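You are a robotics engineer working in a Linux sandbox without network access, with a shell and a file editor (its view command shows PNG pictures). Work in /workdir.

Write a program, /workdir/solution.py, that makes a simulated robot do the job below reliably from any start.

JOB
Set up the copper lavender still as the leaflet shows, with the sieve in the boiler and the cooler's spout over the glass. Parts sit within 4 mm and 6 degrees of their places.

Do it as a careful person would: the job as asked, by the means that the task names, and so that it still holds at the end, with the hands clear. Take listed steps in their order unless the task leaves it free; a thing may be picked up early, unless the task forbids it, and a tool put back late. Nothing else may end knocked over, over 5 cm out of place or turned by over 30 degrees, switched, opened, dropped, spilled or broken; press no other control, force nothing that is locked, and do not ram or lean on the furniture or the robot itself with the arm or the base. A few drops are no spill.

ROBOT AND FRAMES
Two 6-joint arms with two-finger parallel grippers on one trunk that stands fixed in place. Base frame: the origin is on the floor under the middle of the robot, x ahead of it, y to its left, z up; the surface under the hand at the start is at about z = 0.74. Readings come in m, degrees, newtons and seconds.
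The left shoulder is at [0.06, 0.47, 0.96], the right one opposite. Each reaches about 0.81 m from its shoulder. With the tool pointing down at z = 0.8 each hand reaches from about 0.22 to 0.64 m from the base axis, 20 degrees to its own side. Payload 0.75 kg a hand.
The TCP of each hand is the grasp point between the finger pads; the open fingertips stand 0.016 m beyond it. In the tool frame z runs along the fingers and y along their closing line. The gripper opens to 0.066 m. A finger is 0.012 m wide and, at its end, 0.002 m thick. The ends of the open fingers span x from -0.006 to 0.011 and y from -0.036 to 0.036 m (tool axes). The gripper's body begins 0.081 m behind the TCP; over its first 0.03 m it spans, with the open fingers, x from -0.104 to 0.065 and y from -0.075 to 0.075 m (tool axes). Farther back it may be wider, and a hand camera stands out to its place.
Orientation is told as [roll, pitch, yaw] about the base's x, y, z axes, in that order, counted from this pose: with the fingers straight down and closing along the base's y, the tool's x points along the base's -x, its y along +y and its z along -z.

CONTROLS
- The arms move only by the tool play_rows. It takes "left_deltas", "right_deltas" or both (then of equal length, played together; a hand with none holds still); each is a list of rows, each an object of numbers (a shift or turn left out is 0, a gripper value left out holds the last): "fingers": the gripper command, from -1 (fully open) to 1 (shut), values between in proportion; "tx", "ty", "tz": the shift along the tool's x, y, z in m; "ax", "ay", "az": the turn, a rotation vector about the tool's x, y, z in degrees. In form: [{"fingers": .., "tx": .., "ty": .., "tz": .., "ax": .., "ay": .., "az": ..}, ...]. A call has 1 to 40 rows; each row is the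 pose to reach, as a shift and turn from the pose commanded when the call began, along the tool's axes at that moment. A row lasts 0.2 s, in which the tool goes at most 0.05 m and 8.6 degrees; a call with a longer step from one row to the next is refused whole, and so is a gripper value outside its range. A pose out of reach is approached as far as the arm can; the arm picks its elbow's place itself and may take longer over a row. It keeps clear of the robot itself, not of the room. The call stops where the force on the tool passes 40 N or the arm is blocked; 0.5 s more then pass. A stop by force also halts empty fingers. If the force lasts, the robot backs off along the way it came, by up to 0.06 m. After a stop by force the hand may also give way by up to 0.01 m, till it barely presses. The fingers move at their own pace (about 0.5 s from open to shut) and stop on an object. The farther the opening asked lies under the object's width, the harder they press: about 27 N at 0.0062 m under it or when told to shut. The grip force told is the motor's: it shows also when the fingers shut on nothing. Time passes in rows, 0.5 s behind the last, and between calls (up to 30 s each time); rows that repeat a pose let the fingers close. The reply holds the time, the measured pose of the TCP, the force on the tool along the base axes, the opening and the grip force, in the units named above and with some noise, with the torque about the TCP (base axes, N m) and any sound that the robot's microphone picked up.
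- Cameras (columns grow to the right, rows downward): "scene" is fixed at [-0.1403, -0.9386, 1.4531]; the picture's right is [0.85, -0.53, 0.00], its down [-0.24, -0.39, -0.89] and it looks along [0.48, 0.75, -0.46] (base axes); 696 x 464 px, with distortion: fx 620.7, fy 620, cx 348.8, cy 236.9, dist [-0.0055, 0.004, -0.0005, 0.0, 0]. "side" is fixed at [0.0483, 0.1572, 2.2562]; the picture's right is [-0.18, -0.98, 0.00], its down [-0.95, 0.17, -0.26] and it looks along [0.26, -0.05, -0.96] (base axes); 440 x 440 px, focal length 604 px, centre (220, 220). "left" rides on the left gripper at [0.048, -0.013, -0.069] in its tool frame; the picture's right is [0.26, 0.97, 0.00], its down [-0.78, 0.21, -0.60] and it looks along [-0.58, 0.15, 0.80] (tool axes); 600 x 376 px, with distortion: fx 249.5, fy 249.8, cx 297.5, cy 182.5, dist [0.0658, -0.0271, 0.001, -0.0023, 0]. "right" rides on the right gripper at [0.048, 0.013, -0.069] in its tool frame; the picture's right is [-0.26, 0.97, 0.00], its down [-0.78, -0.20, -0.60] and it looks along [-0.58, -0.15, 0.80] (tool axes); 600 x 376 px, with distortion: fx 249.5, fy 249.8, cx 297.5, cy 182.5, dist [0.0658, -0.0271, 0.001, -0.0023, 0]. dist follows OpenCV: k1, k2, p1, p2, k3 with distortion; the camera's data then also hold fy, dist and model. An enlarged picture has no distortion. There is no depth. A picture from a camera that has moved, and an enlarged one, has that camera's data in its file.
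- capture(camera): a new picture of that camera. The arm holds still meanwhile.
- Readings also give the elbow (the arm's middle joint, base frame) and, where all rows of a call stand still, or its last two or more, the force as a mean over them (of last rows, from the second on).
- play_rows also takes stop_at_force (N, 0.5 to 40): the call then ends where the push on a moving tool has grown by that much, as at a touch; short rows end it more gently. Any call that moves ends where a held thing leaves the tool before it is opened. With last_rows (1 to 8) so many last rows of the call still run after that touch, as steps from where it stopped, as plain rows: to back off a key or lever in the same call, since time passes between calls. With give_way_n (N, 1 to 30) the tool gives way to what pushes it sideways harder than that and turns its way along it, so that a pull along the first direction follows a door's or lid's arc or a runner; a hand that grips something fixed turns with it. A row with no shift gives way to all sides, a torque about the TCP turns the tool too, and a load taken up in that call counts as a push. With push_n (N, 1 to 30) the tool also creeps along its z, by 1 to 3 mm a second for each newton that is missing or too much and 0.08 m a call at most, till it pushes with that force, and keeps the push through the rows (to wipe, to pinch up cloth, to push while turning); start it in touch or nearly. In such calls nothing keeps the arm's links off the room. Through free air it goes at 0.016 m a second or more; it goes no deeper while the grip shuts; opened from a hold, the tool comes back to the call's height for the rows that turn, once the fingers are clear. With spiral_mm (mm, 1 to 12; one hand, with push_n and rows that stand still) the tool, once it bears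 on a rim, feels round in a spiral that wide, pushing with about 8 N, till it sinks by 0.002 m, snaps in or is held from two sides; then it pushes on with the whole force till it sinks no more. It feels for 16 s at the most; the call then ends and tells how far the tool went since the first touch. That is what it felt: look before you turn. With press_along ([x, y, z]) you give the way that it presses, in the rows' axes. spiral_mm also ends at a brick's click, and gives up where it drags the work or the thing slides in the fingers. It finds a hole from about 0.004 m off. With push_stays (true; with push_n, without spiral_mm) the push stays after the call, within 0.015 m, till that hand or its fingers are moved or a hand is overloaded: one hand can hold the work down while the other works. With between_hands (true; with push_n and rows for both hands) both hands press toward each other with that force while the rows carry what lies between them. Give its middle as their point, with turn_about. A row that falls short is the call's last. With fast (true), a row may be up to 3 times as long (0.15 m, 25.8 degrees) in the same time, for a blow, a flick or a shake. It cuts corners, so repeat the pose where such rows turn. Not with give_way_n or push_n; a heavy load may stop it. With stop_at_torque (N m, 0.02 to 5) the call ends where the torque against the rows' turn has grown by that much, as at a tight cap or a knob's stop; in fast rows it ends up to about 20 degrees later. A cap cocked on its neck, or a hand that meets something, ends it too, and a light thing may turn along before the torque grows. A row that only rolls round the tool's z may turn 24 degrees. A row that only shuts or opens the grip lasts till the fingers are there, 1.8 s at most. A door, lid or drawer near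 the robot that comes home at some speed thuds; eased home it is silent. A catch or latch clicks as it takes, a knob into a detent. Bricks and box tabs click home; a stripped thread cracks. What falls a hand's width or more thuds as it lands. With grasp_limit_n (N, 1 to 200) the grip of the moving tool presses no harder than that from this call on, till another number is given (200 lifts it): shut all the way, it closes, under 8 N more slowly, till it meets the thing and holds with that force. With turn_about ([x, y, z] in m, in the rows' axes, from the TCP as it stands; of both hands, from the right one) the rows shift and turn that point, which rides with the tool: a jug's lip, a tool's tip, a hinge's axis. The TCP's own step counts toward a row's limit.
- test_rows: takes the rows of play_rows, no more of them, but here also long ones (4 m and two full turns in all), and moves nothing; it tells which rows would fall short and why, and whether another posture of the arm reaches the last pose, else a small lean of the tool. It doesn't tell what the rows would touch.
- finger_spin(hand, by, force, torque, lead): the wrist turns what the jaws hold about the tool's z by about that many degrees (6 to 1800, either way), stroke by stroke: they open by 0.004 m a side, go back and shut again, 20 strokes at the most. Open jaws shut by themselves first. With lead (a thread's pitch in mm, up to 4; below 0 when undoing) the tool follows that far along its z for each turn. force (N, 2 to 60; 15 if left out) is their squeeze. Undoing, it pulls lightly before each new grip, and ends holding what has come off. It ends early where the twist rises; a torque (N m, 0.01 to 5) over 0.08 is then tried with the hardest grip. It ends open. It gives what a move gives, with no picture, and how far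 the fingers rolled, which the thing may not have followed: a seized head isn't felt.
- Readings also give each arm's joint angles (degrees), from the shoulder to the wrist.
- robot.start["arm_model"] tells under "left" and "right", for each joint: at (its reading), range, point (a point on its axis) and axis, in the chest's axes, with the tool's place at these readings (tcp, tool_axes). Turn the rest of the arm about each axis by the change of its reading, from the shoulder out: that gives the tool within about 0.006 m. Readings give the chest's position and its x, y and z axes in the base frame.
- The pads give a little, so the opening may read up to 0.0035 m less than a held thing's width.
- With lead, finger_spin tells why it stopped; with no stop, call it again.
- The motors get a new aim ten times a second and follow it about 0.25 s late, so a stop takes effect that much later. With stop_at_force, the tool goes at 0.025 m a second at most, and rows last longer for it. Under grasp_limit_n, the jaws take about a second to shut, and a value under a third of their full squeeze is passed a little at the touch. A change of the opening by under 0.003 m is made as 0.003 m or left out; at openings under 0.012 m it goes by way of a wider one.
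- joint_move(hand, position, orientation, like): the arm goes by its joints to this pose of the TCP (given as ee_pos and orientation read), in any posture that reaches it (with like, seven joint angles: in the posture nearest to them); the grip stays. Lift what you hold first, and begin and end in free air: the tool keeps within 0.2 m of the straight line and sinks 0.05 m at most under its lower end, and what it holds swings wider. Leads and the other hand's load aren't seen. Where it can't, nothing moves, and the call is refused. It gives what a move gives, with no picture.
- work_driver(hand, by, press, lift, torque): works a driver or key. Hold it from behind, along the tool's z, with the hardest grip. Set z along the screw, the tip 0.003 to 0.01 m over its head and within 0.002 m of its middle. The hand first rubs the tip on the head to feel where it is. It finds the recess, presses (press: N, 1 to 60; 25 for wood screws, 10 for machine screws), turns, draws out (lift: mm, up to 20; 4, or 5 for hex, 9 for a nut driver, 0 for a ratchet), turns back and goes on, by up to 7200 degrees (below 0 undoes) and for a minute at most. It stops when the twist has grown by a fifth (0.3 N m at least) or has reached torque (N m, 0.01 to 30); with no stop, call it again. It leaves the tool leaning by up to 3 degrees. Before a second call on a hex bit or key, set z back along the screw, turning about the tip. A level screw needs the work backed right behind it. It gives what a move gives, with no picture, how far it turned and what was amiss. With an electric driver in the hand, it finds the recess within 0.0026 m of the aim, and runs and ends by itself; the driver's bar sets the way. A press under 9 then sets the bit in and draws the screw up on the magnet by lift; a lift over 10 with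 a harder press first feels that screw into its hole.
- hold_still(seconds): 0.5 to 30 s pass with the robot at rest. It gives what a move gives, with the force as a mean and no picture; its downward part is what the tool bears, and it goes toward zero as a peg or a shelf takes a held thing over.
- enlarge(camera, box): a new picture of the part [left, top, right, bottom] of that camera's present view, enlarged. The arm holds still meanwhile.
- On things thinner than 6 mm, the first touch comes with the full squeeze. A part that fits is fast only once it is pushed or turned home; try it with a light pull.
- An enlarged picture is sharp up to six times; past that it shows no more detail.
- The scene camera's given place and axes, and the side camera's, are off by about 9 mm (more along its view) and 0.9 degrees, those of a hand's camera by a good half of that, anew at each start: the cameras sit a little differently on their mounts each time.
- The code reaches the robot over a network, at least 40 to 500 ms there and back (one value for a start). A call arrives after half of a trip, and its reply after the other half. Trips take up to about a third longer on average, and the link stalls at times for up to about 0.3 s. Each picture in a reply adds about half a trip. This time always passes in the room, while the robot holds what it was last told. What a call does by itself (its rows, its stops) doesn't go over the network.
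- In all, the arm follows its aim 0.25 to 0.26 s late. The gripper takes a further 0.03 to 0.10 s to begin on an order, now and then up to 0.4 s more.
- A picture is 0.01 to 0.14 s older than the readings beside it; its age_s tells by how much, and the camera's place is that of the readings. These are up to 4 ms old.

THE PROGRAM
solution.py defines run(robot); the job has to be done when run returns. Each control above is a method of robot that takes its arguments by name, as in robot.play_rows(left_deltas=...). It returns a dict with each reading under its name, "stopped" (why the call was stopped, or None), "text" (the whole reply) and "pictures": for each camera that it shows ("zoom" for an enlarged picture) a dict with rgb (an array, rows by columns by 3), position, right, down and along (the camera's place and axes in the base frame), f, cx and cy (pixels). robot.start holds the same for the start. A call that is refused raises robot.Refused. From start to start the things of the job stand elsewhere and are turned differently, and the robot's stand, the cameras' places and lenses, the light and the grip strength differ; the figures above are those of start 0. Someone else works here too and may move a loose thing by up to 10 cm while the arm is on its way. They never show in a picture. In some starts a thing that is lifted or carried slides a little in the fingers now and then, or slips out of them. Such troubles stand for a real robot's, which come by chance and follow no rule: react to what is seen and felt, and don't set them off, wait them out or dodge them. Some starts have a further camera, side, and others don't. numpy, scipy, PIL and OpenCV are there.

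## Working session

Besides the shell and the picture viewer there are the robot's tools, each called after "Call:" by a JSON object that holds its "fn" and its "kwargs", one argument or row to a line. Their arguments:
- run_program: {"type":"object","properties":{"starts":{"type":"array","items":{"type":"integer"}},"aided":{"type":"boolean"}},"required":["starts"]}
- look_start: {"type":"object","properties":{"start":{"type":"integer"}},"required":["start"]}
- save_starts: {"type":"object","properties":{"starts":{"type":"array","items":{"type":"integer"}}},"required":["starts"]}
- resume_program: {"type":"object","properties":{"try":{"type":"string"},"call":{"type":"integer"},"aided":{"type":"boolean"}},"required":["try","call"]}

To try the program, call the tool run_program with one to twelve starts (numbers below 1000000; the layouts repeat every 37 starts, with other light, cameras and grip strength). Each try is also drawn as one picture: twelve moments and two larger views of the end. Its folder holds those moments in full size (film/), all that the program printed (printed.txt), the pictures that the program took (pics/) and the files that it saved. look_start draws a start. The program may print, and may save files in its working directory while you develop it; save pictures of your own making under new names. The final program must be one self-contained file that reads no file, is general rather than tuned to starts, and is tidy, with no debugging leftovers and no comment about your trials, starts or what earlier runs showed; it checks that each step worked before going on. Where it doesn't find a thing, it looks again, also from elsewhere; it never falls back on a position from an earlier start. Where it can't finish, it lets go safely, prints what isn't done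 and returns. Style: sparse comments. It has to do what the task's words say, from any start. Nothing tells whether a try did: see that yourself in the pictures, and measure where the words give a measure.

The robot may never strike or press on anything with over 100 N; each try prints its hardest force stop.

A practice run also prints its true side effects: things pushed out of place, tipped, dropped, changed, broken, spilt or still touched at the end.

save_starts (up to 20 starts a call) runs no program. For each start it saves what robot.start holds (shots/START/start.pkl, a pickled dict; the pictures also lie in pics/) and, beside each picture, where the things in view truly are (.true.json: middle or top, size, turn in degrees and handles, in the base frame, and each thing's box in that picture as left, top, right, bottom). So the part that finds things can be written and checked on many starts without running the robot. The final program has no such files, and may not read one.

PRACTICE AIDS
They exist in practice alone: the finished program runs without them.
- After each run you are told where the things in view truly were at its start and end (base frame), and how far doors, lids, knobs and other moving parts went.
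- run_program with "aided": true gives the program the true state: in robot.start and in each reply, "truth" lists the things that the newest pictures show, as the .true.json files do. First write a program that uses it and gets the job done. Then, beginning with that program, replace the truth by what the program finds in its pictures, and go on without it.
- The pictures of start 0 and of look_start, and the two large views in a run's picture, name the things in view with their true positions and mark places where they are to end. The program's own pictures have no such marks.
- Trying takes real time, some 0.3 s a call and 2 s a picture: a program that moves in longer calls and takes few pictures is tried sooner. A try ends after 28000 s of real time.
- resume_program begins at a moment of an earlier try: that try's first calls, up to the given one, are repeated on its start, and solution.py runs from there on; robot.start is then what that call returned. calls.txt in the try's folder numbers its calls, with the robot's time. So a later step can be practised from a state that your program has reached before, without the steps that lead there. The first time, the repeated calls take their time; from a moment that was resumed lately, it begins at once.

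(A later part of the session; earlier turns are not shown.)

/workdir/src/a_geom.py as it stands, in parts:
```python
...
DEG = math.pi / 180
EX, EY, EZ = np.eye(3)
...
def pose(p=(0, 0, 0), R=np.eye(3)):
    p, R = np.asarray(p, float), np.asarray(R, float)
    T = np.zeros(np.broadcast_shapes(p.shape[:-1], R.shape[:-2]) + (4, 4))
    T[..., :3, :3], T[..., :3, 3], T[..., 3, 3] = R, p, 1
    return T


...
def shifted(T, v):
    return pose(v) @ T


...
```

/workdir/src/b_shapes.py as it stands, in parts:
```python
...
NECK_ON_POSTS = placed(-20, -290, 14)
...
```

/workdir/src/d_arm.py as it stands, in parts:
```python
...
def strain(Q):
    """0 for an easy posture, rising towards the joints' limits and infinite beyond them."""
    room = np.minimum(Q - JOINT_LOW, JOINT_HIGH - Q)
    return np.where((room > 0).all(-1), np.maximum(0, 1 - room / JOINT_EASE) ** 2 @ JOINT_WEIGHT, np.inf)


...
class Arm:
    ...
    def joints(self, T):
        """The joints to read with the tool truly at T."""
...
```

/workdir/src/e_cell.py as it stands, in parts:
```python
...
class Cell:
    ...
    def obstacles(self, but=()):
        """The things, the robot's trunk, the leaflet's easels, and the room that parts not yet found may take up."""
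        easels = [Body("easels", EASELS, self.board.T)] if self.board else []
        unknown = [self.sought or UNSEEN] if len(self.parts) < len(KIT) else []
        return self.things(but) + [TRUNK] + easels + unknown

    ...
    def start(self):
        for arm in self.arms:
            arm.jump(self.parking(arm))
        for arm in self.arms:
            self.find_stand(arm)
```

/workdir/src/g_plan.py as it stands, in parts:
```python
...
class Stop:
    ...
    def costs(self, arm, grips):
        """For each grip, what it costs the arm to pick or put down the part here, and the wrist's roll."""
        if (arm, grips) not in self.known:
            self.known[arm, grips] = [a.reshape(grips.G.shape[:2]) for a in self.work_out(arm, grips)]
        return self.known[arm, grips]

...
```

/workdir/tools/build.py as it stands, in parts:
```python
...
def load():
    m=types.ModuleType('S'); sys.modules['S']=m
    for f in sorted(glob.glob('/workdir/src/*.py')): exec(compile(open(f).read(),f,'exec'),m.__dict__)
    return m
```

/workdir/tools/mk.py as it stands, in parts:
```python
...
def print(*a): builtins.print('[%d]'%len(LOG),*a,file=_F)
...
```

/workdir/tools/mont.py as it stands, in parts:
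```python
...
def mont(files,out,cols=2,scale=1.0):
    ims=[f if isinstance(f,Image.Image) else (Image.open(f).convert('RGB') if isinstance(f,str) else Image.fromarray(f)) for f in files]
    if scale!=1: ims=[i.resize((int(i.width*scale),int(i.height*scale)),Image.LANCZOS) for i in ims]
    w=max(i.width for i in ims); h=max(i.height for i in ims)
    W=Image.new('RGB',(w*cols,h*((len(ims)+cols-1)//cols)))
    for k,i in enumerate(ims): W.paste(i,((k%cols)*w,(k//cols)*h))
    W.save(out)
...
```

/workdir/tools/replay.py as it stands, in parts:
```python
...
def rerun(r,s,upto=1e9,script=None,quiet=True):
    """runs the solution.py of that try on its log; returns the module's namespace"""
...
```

View /workdir/view/a.png

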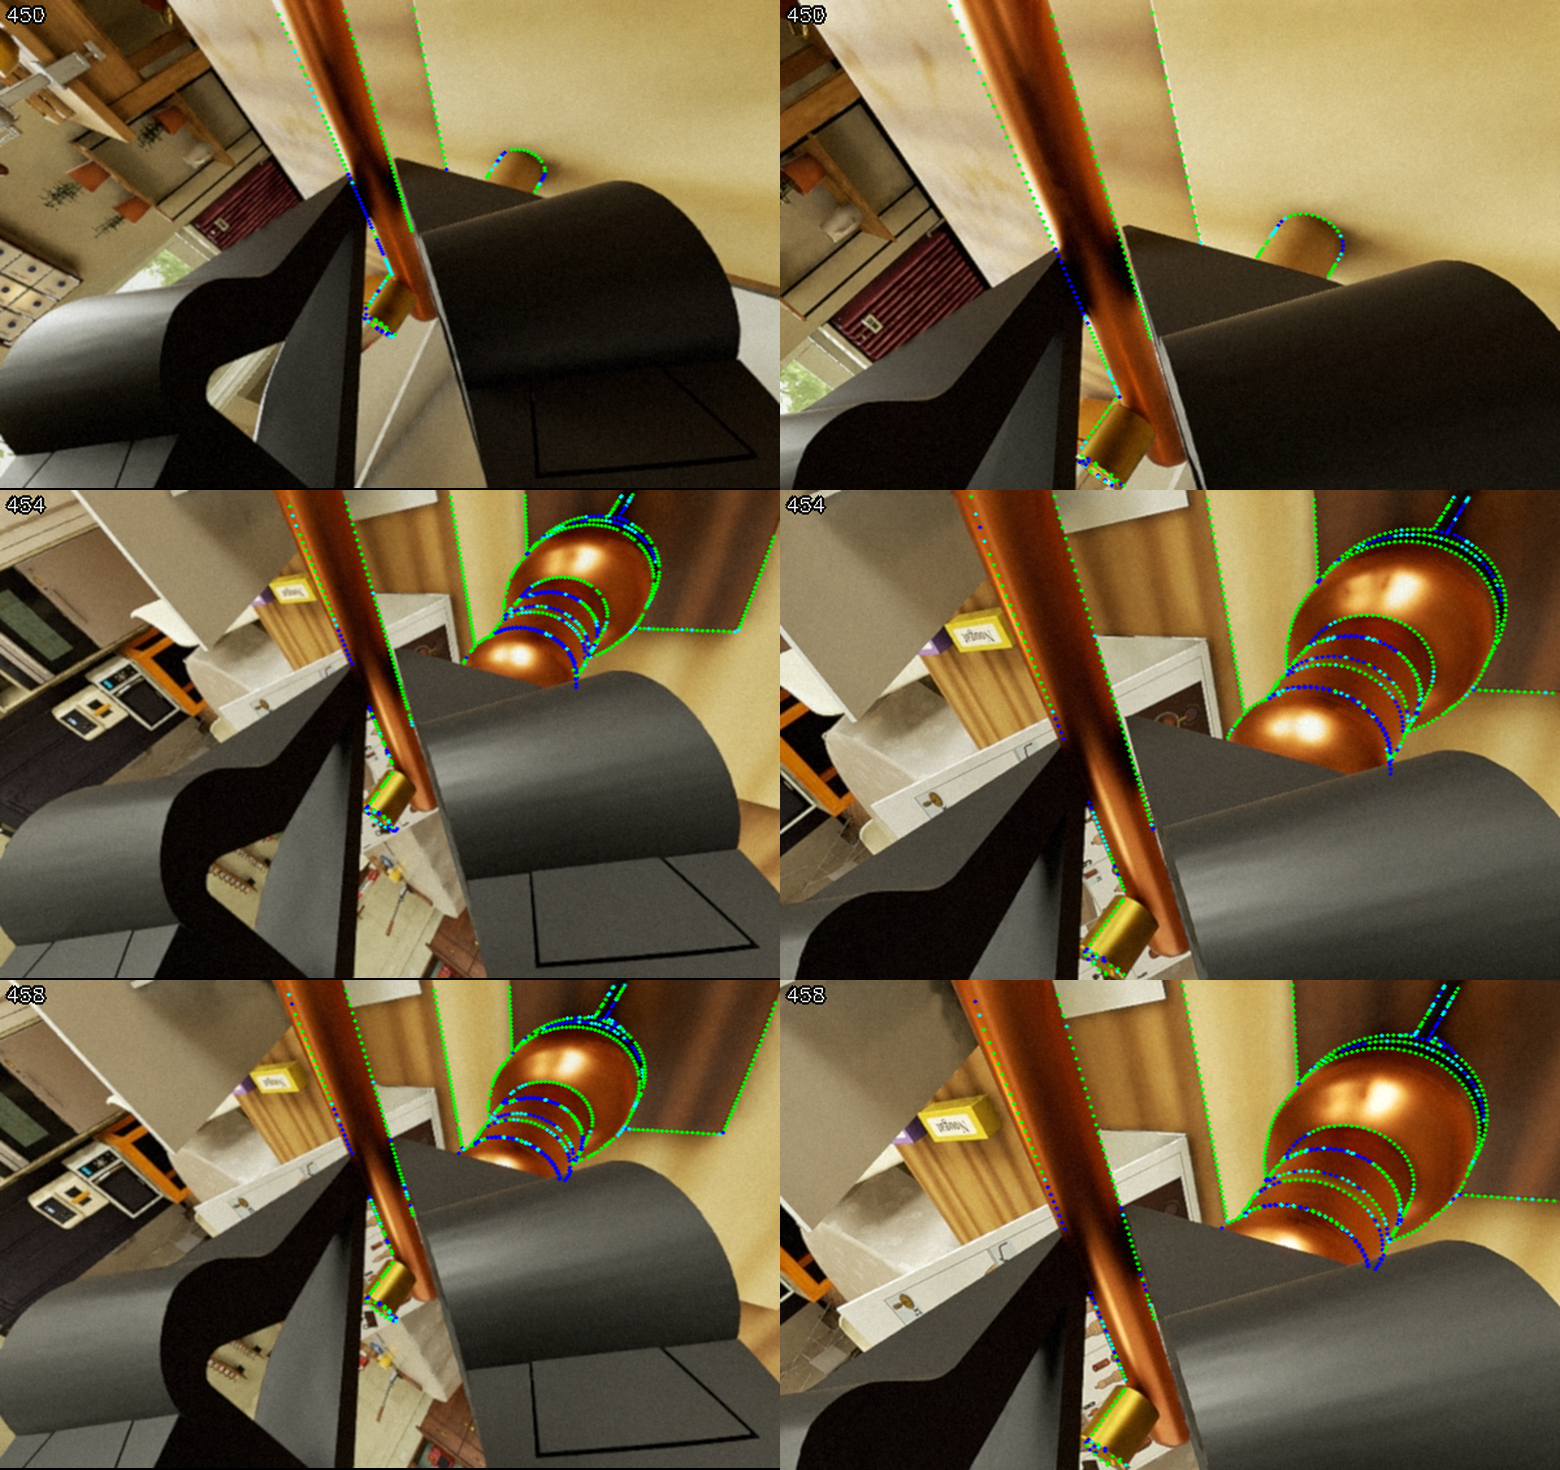

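```bash
cd /workdir/tools; python - <<'E'
from replay import *
import cv2
ims=[cv2.imread(f)[:,:,::-1].copy() for f in ['../runs/015_start3/film/09_797s.png','../runs/015_start3/film/10_886s.png']+sorted(glob.glob('../runs/015_start27/film/*'))[-3:-1]+sorted(glob.glob('../runs/015_start16/film/*'))[-3:-1]]
print([i.shape for i in ims]); mont(ims,'../view/a.png',2,1)
for d in sorted(glob.glob('../shots/*'))[:40]:
    s=pickle.load(open(d+'/start.pkl','rb')); p=s['pictures']['scene']; print(d[9:],np.round(p['position'],2),np.round(p['along'],2),round(p['f']),p['rgb'].shape,'side' in s['pictures'] and np.round(s['pictures']['side']['position'],2))
E
```

```text
[(400, 640, 3), (400, 640, 3), (400, 640, 3), (400, 640, 3), (400, 640, 3), (400, 640, 3)]
0 [-0.14 -0.94  1.45] [ 0.48  0.75 -0.46] 621 (464, 696, 3) [0.05 0.16 2.26]
1 [0.2  0.87 1.24] [ 0.35 -0.87 -0.36] 605 (464, 696, 3) [-0.02  0.06  2.14]
10 [0.32 0.86 1.36] [ 0.23 -0.82 -0.52] 609 (464, 696, 3) [ 0.2  -0.03  1.99]
11 [0.11 1.21 1.36] [ 0.3  -0.88 -0.37] 621 (464, 696, 3) [0.28 0.06 1.86]
12 [0.05 1.31 1.21] [ 0.35 -0.91 -0.23] 621 (464, 696, 3) [0.15 0.33 1.81]
13 [0.17 1.23 1.44] [ 0.26 -0.88 -0.41] 621 (464, 696, 3) [0.15 0.1  1.99]
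14 [0.05 0.83 1.23] [ 0.54 -0.76 -0.38] 621 (464, 696, 3) [ 0.05 -0.15  2.31]
15 [0.34 0.87 1.18] [ 0.16 -0.93 -0.32] 571 (464, 696, 3) [ 0.28 -0.07  1.87]
16 [0.15 0.82 1.24] [ 0.39 -0.84 -0.37] 590 (464, 696, 3) [0.2  0.15 1.84]
17 [0.15 1.11 1.1 ] [ 0.33 -0.93 -0.17] 621 (464, 696, 3) [0.24 0.05 1.96]
18 [ 0.   -1.16  1.25] [ 0.4   0.87 -0.27] 621 (464, 696, 3) [0.53 0.12 1.87]
19 [ 0.15 -0.84  1.11] [ 0.34  0.9  -0.27] 621 (464, 696, 3) [0.07 0.12 1.79]
2 [-0.74  1.15  1.55] [ 0.67 -0.63 -0.38] 621 (464, 696, 3) [0.  0.1 2.3]
20 [0.14 0.83 1.18] [ 0.37 -0.87 -0.32] 565 (464, 696, 3) [ 0.52 -0.25  1.9 ]
21 [-0.04 -0.77  1.22] [ 0.53  0.74 -0.4 ] 621 (464, 696, 3) [ 0.48 -0.01  2.32]
22 [0.   0.87 1.19] [ 0.57 -0.75 -0.35] 621 (464, 696, 3) [ 0.11 -0.19  1.97]
23 [0.31 0.96 1.14] [ 0.19 -0.94 -0.27] 561 (464, 696, 3) [0.25 0.24 1.86]
24 [0.05 0.84 1.33] [ 0.53 -0.72 -0.44] 621 (464, 696, 3) [0.3  0.36 1.87]
25 [0.14 1.21 1.38] [ 0.3  -0.88 -0.38] 621 (464, 696, 3) [0.62 0.07 1.91]
26 [0.07 0.89 1.22] [ 0.5  -0.79 -0.34] 621 (464, 696, 3) [0.28 0.41 1.81]
27 [0.3  0.87 1.28] [ 0.25 -0.86 -0.45] 595 (464, 696, 3) [0.64 0.01 2.27]
28 [-0.31 -0.45  1.23] [ 0.76  0.54 -0.36] 560 (464, 696, 3) [0.14 0.42 1.89]
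29 [0.11 1.26 1.25] [ 0.29 -0.92 -0.27] 621 (464, 696, 3) [ 0.04 -0.19  2.15]
3 [ 0.1  -0.87  1.19] [ 0.41  0.85 -0.32] 621 (464, 696, 3) [0.14 0.09 1.82]
30 [0.22 0.93 1.06] [ 0.33 -0.92 -0.21] 613 (464, 696, 3) [0.28 0.27 1.8 ]
31 [0.25 0.95 1.14] [ 0.29 -0.92 -0.26] 586 (464, 696, 3) [0.05 0.29 2.16]
32 [0.22 1.38 1.23] [ 0.21 -0.94 -0.26] 621 (464, 696, 3) [ 0.1  -0.06  1.86]
33 [ 0.24 -0.81  1.08] [ 0.26  0.94 -0.21] 621 (464, 696, 3) [0.06 0.35 2.14]
34 [0.16 0.74 1.36] [ 0.43 -0.75 -0.5 ] 620 (464, 696, 3) [ 0.1  -0.24  2.3 ]
35 [-0.09  0.91  1.18] [ 0.66 -0.71 -0.24] 621 (464, 696, 3) [ 0.51 -0.04  1.94]
36 [ 0.22 -1.01  1.26] [ 0.26  0.86 -0.45] 598 (464, 696, 3) [ 0.08 -0.05  1.82]
37 [ 0.07 -1.03  1.44] [ 0.31  0.83 -0.45] 621 (464, 696, 3) [0.25 0.58 1.87]
38 [ 0.32 -0.84  1.1 ] [ 0.19  0.94 -0.28] 570 (464, 696, 3) [ 0.1  -0.07  2.24]
39 [0.36 0.9  1.3 ] [ 0.19 -0.86 -0.48] 580 (464, 696, 3) [ 0.58 -0.23  2.03]
4 [0.04 0.84 1.15] [ 0.55 -0.77 -0.31] 621 (464, 696, 3) [ 0.14 -0.17  1.95]
5 [0.15 1.28 1.18] [ 0.28 -0.94 -0.22] 621 (464, 696, 3) [ 0.27 -0.04  2.03]
6 [ 0.07 -0.79  1.27] [ 0.46  0.77 -0.44] 600 (464, 696, 3) [ 0.08 -0.1   2.2 ]
7 [0.1  0.84 1.19] [ 0.48 -0.82 -0.31] 621 (464, 696, 3) [0.27 0.19 1.87]
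8 [0.14 0.93 1.1 ] [ 0.38 -0.91 -0.2 ] 571 (464, 696, 3) [0.27 0.04 1.87]
9 [-0.21 -0.53  1.17] [ 0.7   0.64 -0.3 ] 621 (464, 696, 3) [0.47 0.2  1.89]
```

View /workdir/view/a.png

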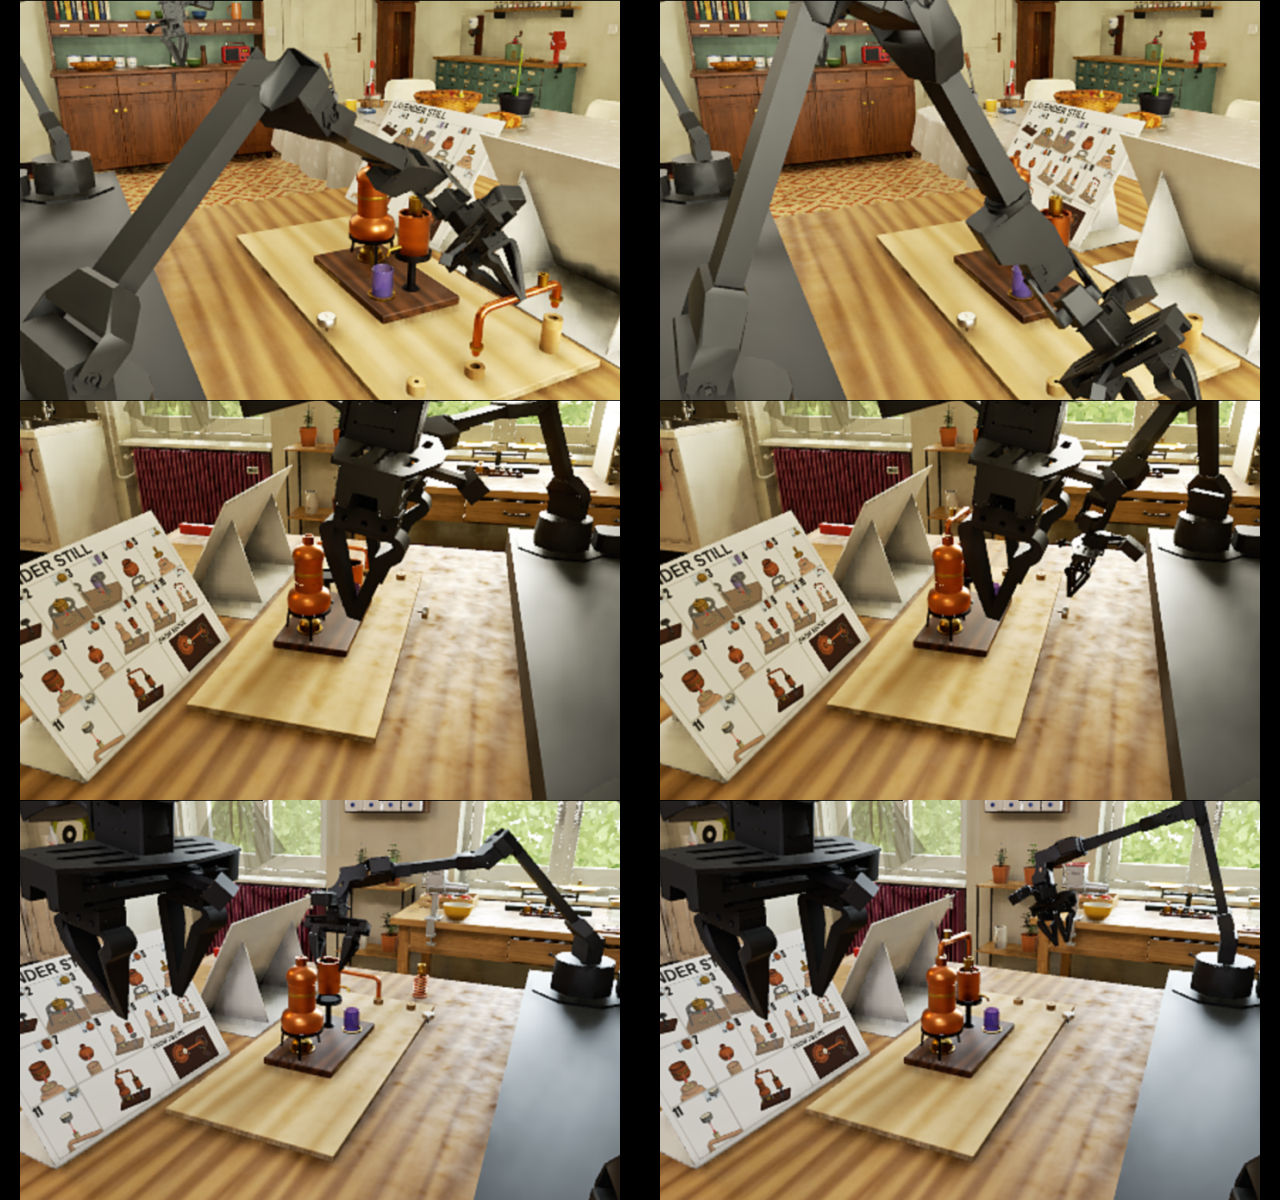

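```bash
cd /workdir; grep -A1 -h "rival" runs/015_*/dbg.txt runs/012_*/dbg.txt | grep -v '^--' | cut -c1-110 | grep -v observe | paste - - | head -30; grep -n "^class \|^def \|    def " src/a_geom.py; sed -n '/^class Hull/,$p' src/a_geom.py
```

```text
[381] rival 0.0 0.19 > 0.09 [ 1.3  2.1 -2.2 -0.6 10.   0.4]	[381] the spirit burner can't be made out in the fingers
[482] rival 0.0 0.48 > 0.11 [ 5.8 -0.1  3.4  0.1 -0.8 -0.2]	[482] the thermometer has shifted in the fingers
[481] rival 0.0 0.58 > 0.52 [-2.2 -0.8  7.1  0.5 -4.4 -0.1]	[481] the swan neck has shifted in the fingers
[363] rival 0.0 0.43 > 0.15 [ 6.2 -0.1 18.3 -0.3  2.2  0.1]	[363] the cooler has shifted in the fingers
[450] rival 0.0 0.63 > 0.50 [-5.5 -1.2  7.9  0.4 -6.1 -0.6]	[450] the swan neck has shifted in the fingers
[458] rival 0.0 0.51 > 0.46 [ 0.7  0.9 -6.5 -0.5  6.   0.5]	[458] the swan neck has shifted in the fingers
[462] rival 0.0 0.54 > 0.48 [-2.3 -1.   5.7  2.3 -3.6 -0.3]	[462] the swan neck has shifted in the fingers
[553] rival 0.0 0.62 > 0.56 [-2.1 -1.1  7.  -0.7 -8.4 -0.6]	[553] the swan neck has shifted in the fingers
[557] rival 0.0 0.58 > 0.48 [ 2.5  0.5 -2.1 -1.7  6.7  1. ]	[557] the swan neck has shifted in the fingers
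[421] rival 0.0 0.63 > 0.50 [ 1.4 -1.3  4.3 -0.3 -4.9 -0.5]	[421] the swan neck has shifted in the fingers
18:def unit(v):
23:def norm(v):
27:def turn(v):
31:def turn_of(R):
35:def pose(p=(0, 0, 0), R=np.eye(3)):
42:def inverse(T):
47:def carry(T, P):
55:def shifted(T, v):
59:def nudged(T, d, pivot=np.zeros(3)):
65:def difference(A, B, pivot=np.zeros(3)):
70:def swing(a, b):
78:def angle(a, b):
82:def about(axis, a):
92:def grid(*axes):
102:class Turned:
105:    def __init__(self, profile, at=(0, 0, 0), step=1.5):
124:    def lift(self, rz, phi):
127:    def outline(self, eye):
145:    def blocks(self, P, eye):
162:    def distance(self, P):
180:    def skin(self, step):
187:    def pieces(self):
192:class Pipe:
195:    def __init__(self, points, r, step=1.5):
206:    def outline(self, eye):
215:    def blocks(self, P, eye):
220:    def distance(self, P):
224:    def skin(self, step):
232:    def pieces(self):
237:class Hull:
240:    def __init__(self, corners, drawn=True, step=3.0):
258:    def outline(self, eye):
263:    def blocks(self, P, eye):
270:    def distance(self, P):
273:    def skin(self, step):
281:    def pieces(self):
285:def box(xs, ys, zs, **kw):
289:def thinned(P, step):
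293:class Shape:
294:    def __init__(self, *solids):
303:    def blocks(self, P, eye):
315:    def distance(self, P, far=0.05):
323:    def skin(self, step):
class Hull:
    """The convex hull of some corners (mm)."""

    def __init__(self, corners, drawn=True, step=3.0):
        self.corners = V = np.array(corners, float) * MM
        self.drawn = drawn
        hull = ConvexHull(V)
        self.faces = hull.simplices
        self.planes = np.unique(hull.equations.round(7), axis=0)
        self.centre = (V.max(0) + V.min(0)) / 2
        self.radius = norm(V - self.centre).max()
        rows = []
        for f, others in enumerate(hull.neighbors if drawn else []):
            for k, g in enumerate(others):
                n1, n2 = hull.equations[f, :3], hull.equations[g, :3]
                if f < g and n1 @ n2 < 0.999:
                    a, b = V[np.delete(hull.simplices[f], k)]
                    m = int(norm(b - a) / MM / step) + 1
                    rows += [np.r_[a + (b - a) * (j + 0.5) / m, unit(b - a), n1, n2] for j in range(m)]
        self.edges = np.array(rows).reshape(-1, 4, 3).transpose(1, 0, 2)

    def outline(self, eye):
        P, D, n1, n2 = self.edges
        f1, f2 = ((eye - P) * n1).sum(1) > 0, ((eye - P) * n2).sum(1) > 0
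        return P, D, unit(n1 + n2), f1 != f2, (f1 != f2) | (f1 & f2 & ((n1 * n2).sum(1) < 0.8))

    def blocks(self, P, eye):
        g = P @ self.planes[:, :3].T + self.planes[:, 3]
        h = (eye - P) @ self.planes[:, :3].T + 1e-15
        t = -g / h
        enter, leave = np.where(h < 0, t, 0).max(1), np.where(h > 0, t, 1).min(1)
        return np.maximum(enter, 0) < np.minimum(leave, 1)

    def distance(self, P):
        return (P @ self.planes[:, :3].T + self.planes[:, 3]).max(1)

    def skin(self, step):
        out = []
        for a, b, c in self.corners[self.faces]:
            k = int(max(norm(b - a), norm(c - a), norm(c - b)) / step * 2) + 1
            i, j = np.nonzero(np.add.outer(np.arange(k + 1), np.arange(k + 1)) <= k)
            out.append(a + np.outer(i / k, b - a) + np.outer(j / k, c - a))
        return np.r_[self.corners, thinned(np.concatenate(out), step)]

    def pieces(self):
        return [self.skin(self.radius / 2)]


def box(xs, ys, zs, **kw):
    return Hull([(x, y, z) for x in xs for y in ys for z in zs], **kw)


def thinned(P, step):
    return P[np.unique(np.round(P / step).astype(int), axis=0, return_index=True)[1]]


class Shape:
    def __init__(self, *solids):
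        self.solids = solids
        self.skins, self.sketches = {}, {}
        P = self.skin(max(0.005, max(s.radius for s in solids) / 8))
        self.low, self.high = P.min(0), P.max(0)
        self.centre = (self.low + self.high) / 2
        self.radius = norm(P - self.centre).max() + MM
        self.corners = thinned(P[ConvexHull(P).vertices], 0.005)

    def blocks(self, P, eye):
        out = np.zeros(len(P), bool)
        d = P - eye
        length = norm(d)
        for s in self.solids:
            c = s.centre - eye
            t = np.clip(d @ c / length ** 2, 0, 1)
            near = (norm(d * t[:, None] - c) < s.radius) & ~out
            if near.any():
                out[near] = s.blocks(P[near], eye)
        return out

    def distance(self, P, far=0.05):
        out = np.full(len(P), far)
        for s in self.solids:
            near = ((P - s.centre) ** 2).sum(1) < (s.radius + far) ** 2
            if near.any():
                out[near] = np.minimum(out[near], s.distance(P[near]))
        return out

    def skin(self, step):
        if step not in self.skins:
            self.skins[step] = np.concatenate([s.skin(step) for s in self.solids])
        return self.skins[step]
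```

```bash
cd /workdir; cat src/f_locate.py; sed -n '/^def evidence/,/^$/p;/^def resting/,/^$/p;/^def ground/,/^$/p' src/*.py
```

```text
# ---------------------------------------------------------------- locating the loose parts

AREA = [(0.05, -0.12), (0.05, -0.36), (-0.16, -0.36), (-0.16, -0.12),
        (0.05, 0.12), (0.05, 0.36), (-0.16, 0.36), (-0.16, 0.12)]


def ground(cell, P):
    """The height of the table, the board or the stand's plate under the points."""
    z = TABLE_Z
    for body, half, rise in ((cell.board, (0.16, 0.34), 0.012), (cell.stand, (0.075, 0.13), 0.016)):
        z = z + rise * (np.abs(carry(inverse(body.T), P)[..., :2]) < half).all(-1)
    return z


def attitudes(kind, upright):
    """The ways that a loose part may be turned."""
    turns = about(2, np.arange(1 if len(kind.shape.solids) < 3 else 12) * 30 * DEG)
    return turns if upright else np.concatenate([swing(EZ, axis) @ turns for axis in sphere(70)])


def resting(cell, shape, spots, turns):
    """Poses of the shape over each spot, turned in each way, down on the ground."""
    rise = -((shape.corners - shape.centre) @ turns[:, 2].T).min(0)
    centre = np.c_[spots[:, :2], ground(cell, spots)][:, None] + np.outer(rise, EZ)
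    return pose(centre - turns @ shape.centre, turns).reshape(-1, 4, 4)


def hovering(cell, part):
    P = carry(part.world(), part.shape.corners)
    return (P[:, 2] - ground(cell, P)).min()


def busy_spots(maps, spots, most):
    """The spots that show the most edges in all pictures."""
    total = seen = 0
    for m in maps:
        y, x = m.pixels(m.view.project(spots))
        blur = 0.012 * m.scale
        density = (cv2.GaussianBlur(m.image(m.bold), (0, 0), blur)
                   / (cv2.GaussianBlur(m.open.astype(np.float32), (0, 0), blur) + 0.1))
        total, seen = total + np.log1p(density[y, x] * m.scale / 10) * m.open[y, x], seen + m.open[y, x]
    return spots[np.argsort(-total / (seen + 0.3))[:most]]


def evidence(edges, body=None):
    """The edge support of a body, lessened where little of it was in sight."""
    support, count = agreement(edges, body)
    return support * count / (count + 25)


def find_spin(views, part, things):
    """Turns the cooler or the coil about its axis till its pipe fits best. Returns how well that is."""
    T, scores, spins = part.T, [], np.arange(0, 360, 8 if not part.kind.round else 30) * DEG
    for spin in spins:
        part.T = T @ pose(R=about(2, spin))
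        edges = [Edges(v, part, [b for b in things if b is not part] + [part], 5) for v in views if v.faces(part)]
        support = np.concatenate([e.support(1.6)[e.solid == 1] for e in edges] + [np.zeros(12)])
        scores.append(support.mean())
    part.T = T @ pose(R=about(2, spins[np.argmax(scores)]))
    return max(scores)


def flipped(part):
    return nudged(part.T, np.r_[0, 0, 0, math.pi * part.T[:3, 0]], part.pivot)


def find_mouth(views, glass, things):
    """Turns the glass end for end if its floor and inner rim fit better so. Returns by how much they do."""
    poses = glass.T, flipped(glass)
    scores = [sum(agreement([Edges(v, Body("inside", GLASS_INSIDE, T), things, 4)])[0] for v in views if v.faces(glass))
              for T in poses]
    glass.T = poses[np.argmax(scores)]
    return np.ptp(scores)


def steady(cell, part):
    """Sets a part that stands nearly upright on the table or the board exactly on its ground."""
    axis, level = part.T[:3, 2], ground(cell, part.T[:3, 3])
    if angle(axis, EZ) < 6 * DEG and abs(part.T[2, 3] - level) < 0.005 and level < TABLE_Z + 0.02 and part.kind is not NECK:
        part.T = nudged(part.T, np.r_[0, 0, 0, turn_of(swing(axis, EZ))], part.pivot)
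        part.T[2, 3] = level
        part.doubt(2, 0.3, 0.4)
    else:
        part.doubt(2, 3)


def tried(cell, name, T, views):
    """The evidence for a part as fitted from the pose T, and that part."""
    part, things = Part(name, T), cell.things()
    edges = fit(views, [part], [part], things, keep=False)
    if evidence(edges) > 0.2 and (part.kind is GLASS or len(part.shape.solids) == 2):
        part.plain = (find_mouth if part.kind is GLASS else find_spin)(views, part, things) > 0.22
        edges = fit(views, [part], [part], things, wide=False, keep=False)
    return evidence(edges), part


def overlap(a, b):
    """Whether two parts would take up the same room."""
    apart = norm(a.centre() - b.centre())
    if apart > a.shape.radius + b.shape.radius:
        return False
    inside = b.shape.distance(carry(inverse(b.world()) @ a.world(), a.shape.skin(0.006))) < -MM
    return inside.mean() > 0.02 or apart < 0.02


def locate(cell, names, views, spots, hints=()):
    """Looks for the named parts near the spots, and enters those that the pictures leave no doubt about.
    Hints are poses near which the first of them may be too, on the ground or not."""
    found = [tried(cell, names[0], T, views) for T in hints]
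    for upright in (True, False):
        wanted = [n for n in names if n not in cell.parts]
        if not wanted:
            return
        maps = [EdgeMap(v, (v.eye()[2] - TABLE_Z - 0.03) / 0.85, cell.things(), cell.parts.values()) for v in views]
        likely = busy_spots(maps, spots, 200 * len(wanted) + 300)
        for name in wanted:
            kind = KIT[name]
            T = resting(cell, kind.shape, likely, attitudes(kind, upright))
            T, score = hunt(maps, kind.shape, T, [0.006, 0.004, 0.002], cell.rng, len(kind.shape.solids) < 3, most=100)
            fits = [tried(cell, name, T[k], views) for k in np.nonzero(score[:4] >= min(score[0], 0.7 * score[0]))[0]]
            fits.append(tried(cell, name, flipped(max(fits, key=lambda f: f[0])[1]), views))
            found += [(worth - 20 * max(abs(hovering(cell, part)) - 0.004, 0), part) for worth, part in fits]
        if len(hints) and not upright:
            shape = KIT[names[0]].shape
            T = jittered(np.array(hints), 3000, np.r_[[0.01] * 3, [25 * DEG] * 3], shape.centre, cell.rng)
            T = hunt(maps, shape, T, [0.006, 0.004, 0.002], cell.rng, len(shape.solids) < 3)[0]
            found += [tried(cell, names[0], M, views) for M in T[:3]]
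        CANDIDATES.append(list(found))  #dbg
        for worth, part in sorted(found, key=lambda f: -f[0]):
            if (worth > SURE + 0.11 * upright and part.name not in cell.parts
                    and not any(overlap(part, b) for b in cell.parts.values() if not b.seated)):
                steady(cell, part)
                cell.parts[part.name] = part
                part.worth = worth  #dbg
                print("found", part.name, "%.2f" % worth, part.centre().round(3), "tilt %.0f" % (angle(part.T[:3, 2], EZ) / DEG), part.T[:3, 2].round(1), "" if part.plain else "unsure")  #dbg
CANDIDATES = []  #dbg


def spots_near(cell, centre, reach):
    x, y = grid(np.arange(-0.36, 0.165, 0.007), np.arange(-0.58, 0.58, 0.007))
    spots = carry(cell.board.T, np.c_[x, y, 0 * x + 0.028])
    return spots[norm((spots - centre)[:, :2]) < reach]


def scan(cell, target, distance, radius, subjects=()):
    """Looks at the target from a side that it was not lately seen from."""
    used = [sight for point, sight in cell.looked if norm(point - target) < 0.08][-3:]
    arm = cell.face(target, distance, used)
    views, edges = cell.observe(arm, subjects, [(target, radius)])
    cell.looked.append((target, unit(target - views[0].eye())))
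    return views, edges


def survey(cell):
    """Looks over the whole work area till every part is found."""
    views = []
    for distance, nearer, wider in ((0.42, 0, 1), (0.42, 0, 1), (0.38, 0.1, 1.25), (0.34, 0, 1)):
        for x, y in AREA:
            views += scan(cell, carry(cell.board.T, [x - nearer, y * wider, 0.03]), distance, 0.15)[0][1:]
        if "swan neck" not in cell.parts:
            worth, neck = tried(cell, "swan neck", cell.board.T @ NECK_ON_POSTS, views)
            if worth > SURE:
                neck.doubt(2, 1.5)
                cell.parts[neck.name] = neck
        views = views[-16:]
        locate(cell, list(KIT), views, spots_near(cell, WORK_AREA, 1.0))
        if len(cell.parts) == len(KIT):
            return
    raise Trouble("not found: " + ", ".join(n for n in KIT if n not in cell.parts))


def seek(cell, last, target, distance, radius, reach, hints=()):
    """Looks for a part within `reach` of the target, from two sides or more. Returns it if it is there."""
    views, part, cell.sought = [], None, last
    try:
        for looks in (2, 1, 1):
            views += [scan(cell, target, distance, radius)[0][-1] for _ in range(looks)]
            locate(cell, [last.name], views, spots_near(cell, target, reach), hints)
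            part = cell.parts.pop(last.name, None)
            if part is None or part.plain:
                break
    finally:
        cell.sought = None
    return part


def inspect(cell, name):
    """Makes sure of a part's pose by close looks, and seeks it farther and farther off if it has gone."""
    for _ in range(3):
        if name not in cell.parts:
            survey(cell)
        last = cell.parts.pop(name)
        part = seek(cell, last, last.centre(), 0.27, last.shape.radius + 0.028, 0.025, [last.T])
        if part:
            cell.parts[name] = part
            return part
        part = seek(cell, last, np.r_[last.centre()[:2], TABLE_Z + 0.03], 0.4, 0.17, 0.16)
        if part:
            cell.parts[name] = part
    raise Trouble(f"the {name} can't be made out")
def ground(cell, P):
    """The height of the table, the board or the stand's plate under the points."""
    z = TABLE_Z
    for body, half, rise in ((cell.board, (0.16, 0.34), 0.012), (cell.stand, (0.075, 0.13), 0.016)):
        z = z + rise * (np.abs(carry(inverse(body.T), P)[..., :2]) < half).all(-1)
    return z

def resting(cell, shape, spots, turns):
    """Poses of the shape over each spot, turned in each way, down on the ground."""
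    rise = -((shape.corners - shape.centre) @ turns[:, 2].T).min(0)
    centre = np.c_[spots[:, :2], ground(cell, spots)][:, None] + np.outer(rise, EZ)
    return pose(centre - turns @ shape.centre, turns).reshape(-1, 4, 4)

def evidence(edges, body=None):
    """The edge support of a body, lessened where little of it was in sight."""
    support, count = agreement(edges, body)
    return support * count / (count + 25)
```

```bash
cd /workdir/tools; export OMP_NUM_THREADS=1 OPENBLAS_NUM_THREADS=1; sed -n '192,235p' ../src/a_geom.py; cat plant.py; cat > n2.py <<'E'
from replay import *
ns=rerun(15,3,503); g=type('G',(),ns); cell=ns['cell']; arm=cell.busy; part=arm.held
print(part.name, part.T)
st=ns['Stop'](cell,part,cell.board.T@NECK_ON_POSTS,cell.obstacles([part]))
gr=ns['present_grip'](arm); print(st.costs(arm,gr))
tool=st.T@gr.G[0,0]
for back,up in ((0,0),(.025,0),(.055,0),(0,.027)):
    q=arm.joints(shifted(tool@pose(-EZ*back),EZ*up)); print((q/DEG).round(),strain(q),[(b.name,round(ns['arm_gap'](arm,q[None],.04,[b])[0],4)) for b in st.things if ns['arm_gap'](arm,q[None],.04,[b])[0]<.02])
E
python n2.py
```

```text
class Pipe:
    """A round tube along a line of points (mm)."""

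    def __init__(self, points, r, step=1.5):
        points = np.array(points, float)
        s = np.r_[0, np.cumsum(norm(np.diff(points, axis=0)))]
        at = np.linspace(0, s[-1], int(round(s[-1] / step / 2)) * 2 + 1)
        self.line = np.stack([np.interp(at, s, c) for c in points.T], 1) * MM
        self.along = unit(np.gradient(self.line, axis=0))
        self.r, self.drawn = r * MM, True
        self.beads = self.line[::max(1, int(0.7 * r / step))]
        self.centre = (self.line.max(0) + self.line.min(0)) / 2
        self.radius = norm(self.line - self.centre).max() + self.r

    def outline(self, eye):
        v = eye - self.line
        across = v - self.along * (v * self.along).sum(1, keepdims=True)
        c = np.minimum(self.r / norm(across), 1)[:, None]
        side = unit(np.cross(self.along, across)) * np.sqrt(1 - c * c)
        N = np.r_[unit(across) * c + side, unit(across) * c - side]
        ok = np.tile(norm(across) > 0.4 * norm(v), 2)
        return np.tile(self.line, (2, 1)) + self.r * N, np.tile(self.along, (2, 1)), N, ok, ok

    def blocks(self, P, eye):
        d, b = unit(P - eye), self.beads - eye
        t = d @ b.T
        return (((b * b).sum(1) - t * t < self.r ** 2) & (t > 0) & (t < norm(P - eye)[:, None])).any(1)

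    def distance(self, P):
        d2 = [((self.beads ** 2).sum(1) - 2 * Q @ self.beads.T).min(1) for Q in np.array_split(P, len(P) // 4000 + 1)]
        return np.sqrt(np.maximum(np.concatenate(d2) + (P * P).sum(1), 0)) - self.r

    def skin(self, step):
        k = max(1, int(step / norm(self.line[1] - self.line[0])))
        line, along = self.line[::k], self.along[::k]
        u = unit(np.cross(along, unit([0.31, 0.83, 0.46])))
        v = np.cross(along, u)
        return np.concatenate([line + self.r * (u * math.cos(a) + v * math.sin(a))
                               for a in np.arange(0, 360, 60) * DEG])

    def pieces(self):
        rings = np.swapaxes(self.skin(0.006).reshape(6, -1, 3), 0, 1)
        return [np.r_[a, b] for a, b in zip(rings, rings[1:])]

from fake import *
import S
def true_cell(s):
    """cell from the truth; leaning directions are guessed"""
    t=truth(s); c=Cell(Fake(s)); tb=t['lavender still board']['centre'] if 'lavender still board' in t else (t['swan neck']['centre'][0]-.0475,t['swan neck']['centre'][1]+.29)
    c.board=Body('board',BOARD,pose([tb[0],tb[1],.74])); c.stand=Body('stand',STAND,c.board.T@STAND_ON_BOARD)
    for n,k in KIT.items():
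        if n=='swan neck': c.parts[n]=Part(n,c.board.T@NECK_ON_POSTS); continue
        if n not in t: c.parts[n]=Part(n,np.eye(4)); continue
        ctr=np.array(t[n]['centre']); tl=t[n]['tilt']*DEG; yaw=(t[n]['yaw']-90)*DEG
        if tl<.05: R=about(2,yaw)
        elif tl<1:
            q=ctr-c.board.T[:3,3]; out=-EX if q[0]<-.13 else EY*np.sign(q[1]); R=turn(np.cross(EZ,out)*tl)
        else: R=about(2,yaw+math.pi/2)@about(1,tl)
        p=Part(n,pose(ctr-R@k.shape.centre,R)); p.T[2,3]-=hovering(c,p); c.parts[n]=p
    return c
def plan_all(s,names=None):
    c=true_cell(s)
    for n,p in c.parts.items():
        if (not names or any(x in n for x in names)) and hemmed_in(c,p):
            print(s,'HEMMED',n); p.T=plan(c,p,True).end.T
    for n in KIT:
        if c.parts[n].T[2,3]>0:
          for k in range(4):
            if names and not any(x in n for x in names): break
            p=c.parts[n]
            try: h=plan(c,p)
            except Trouble as e: print(s,'FAIL',e); break
            if h.end.is_seat: break
            p.T=h.end.T
        c.parts[n].T=seat_of(c,n); c.parts[n].seated=True
if __name__=='__main__':
    names=[a for a in sys.argv[1:] if not a.isdigit()]
    for s in [int(a) for a in sys.argv[1:] if a.isdigit()]:
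        t=time.time(); S.print=lambda *a:print(s,*a[1:]); plan_all(s,names)
        if not names: print('%.1fs'%(time.time()-t))
end
swan neck [[-0.9977  0.0663  0.0146  0.0655]
 [ 0.0347  0.6825 -0.7301  0.0496]
 [-0.0584 -0.7279 -0.6832  0.0661]
 [ 0.      0.      0.      1.    ]]
[array([[inf]]), array([[0.4111]])]
[ 21.  63.  40. -41.  98.  24.] 1.2481338948172884 []
[ 23.  66.  33. -41. 103.  21.] inf []
[ 25.  74.   0. -44. 114.  13.] inf []
[ 21.  61.  39. -41. 100.  21.] 1.0915308496267746 []
```

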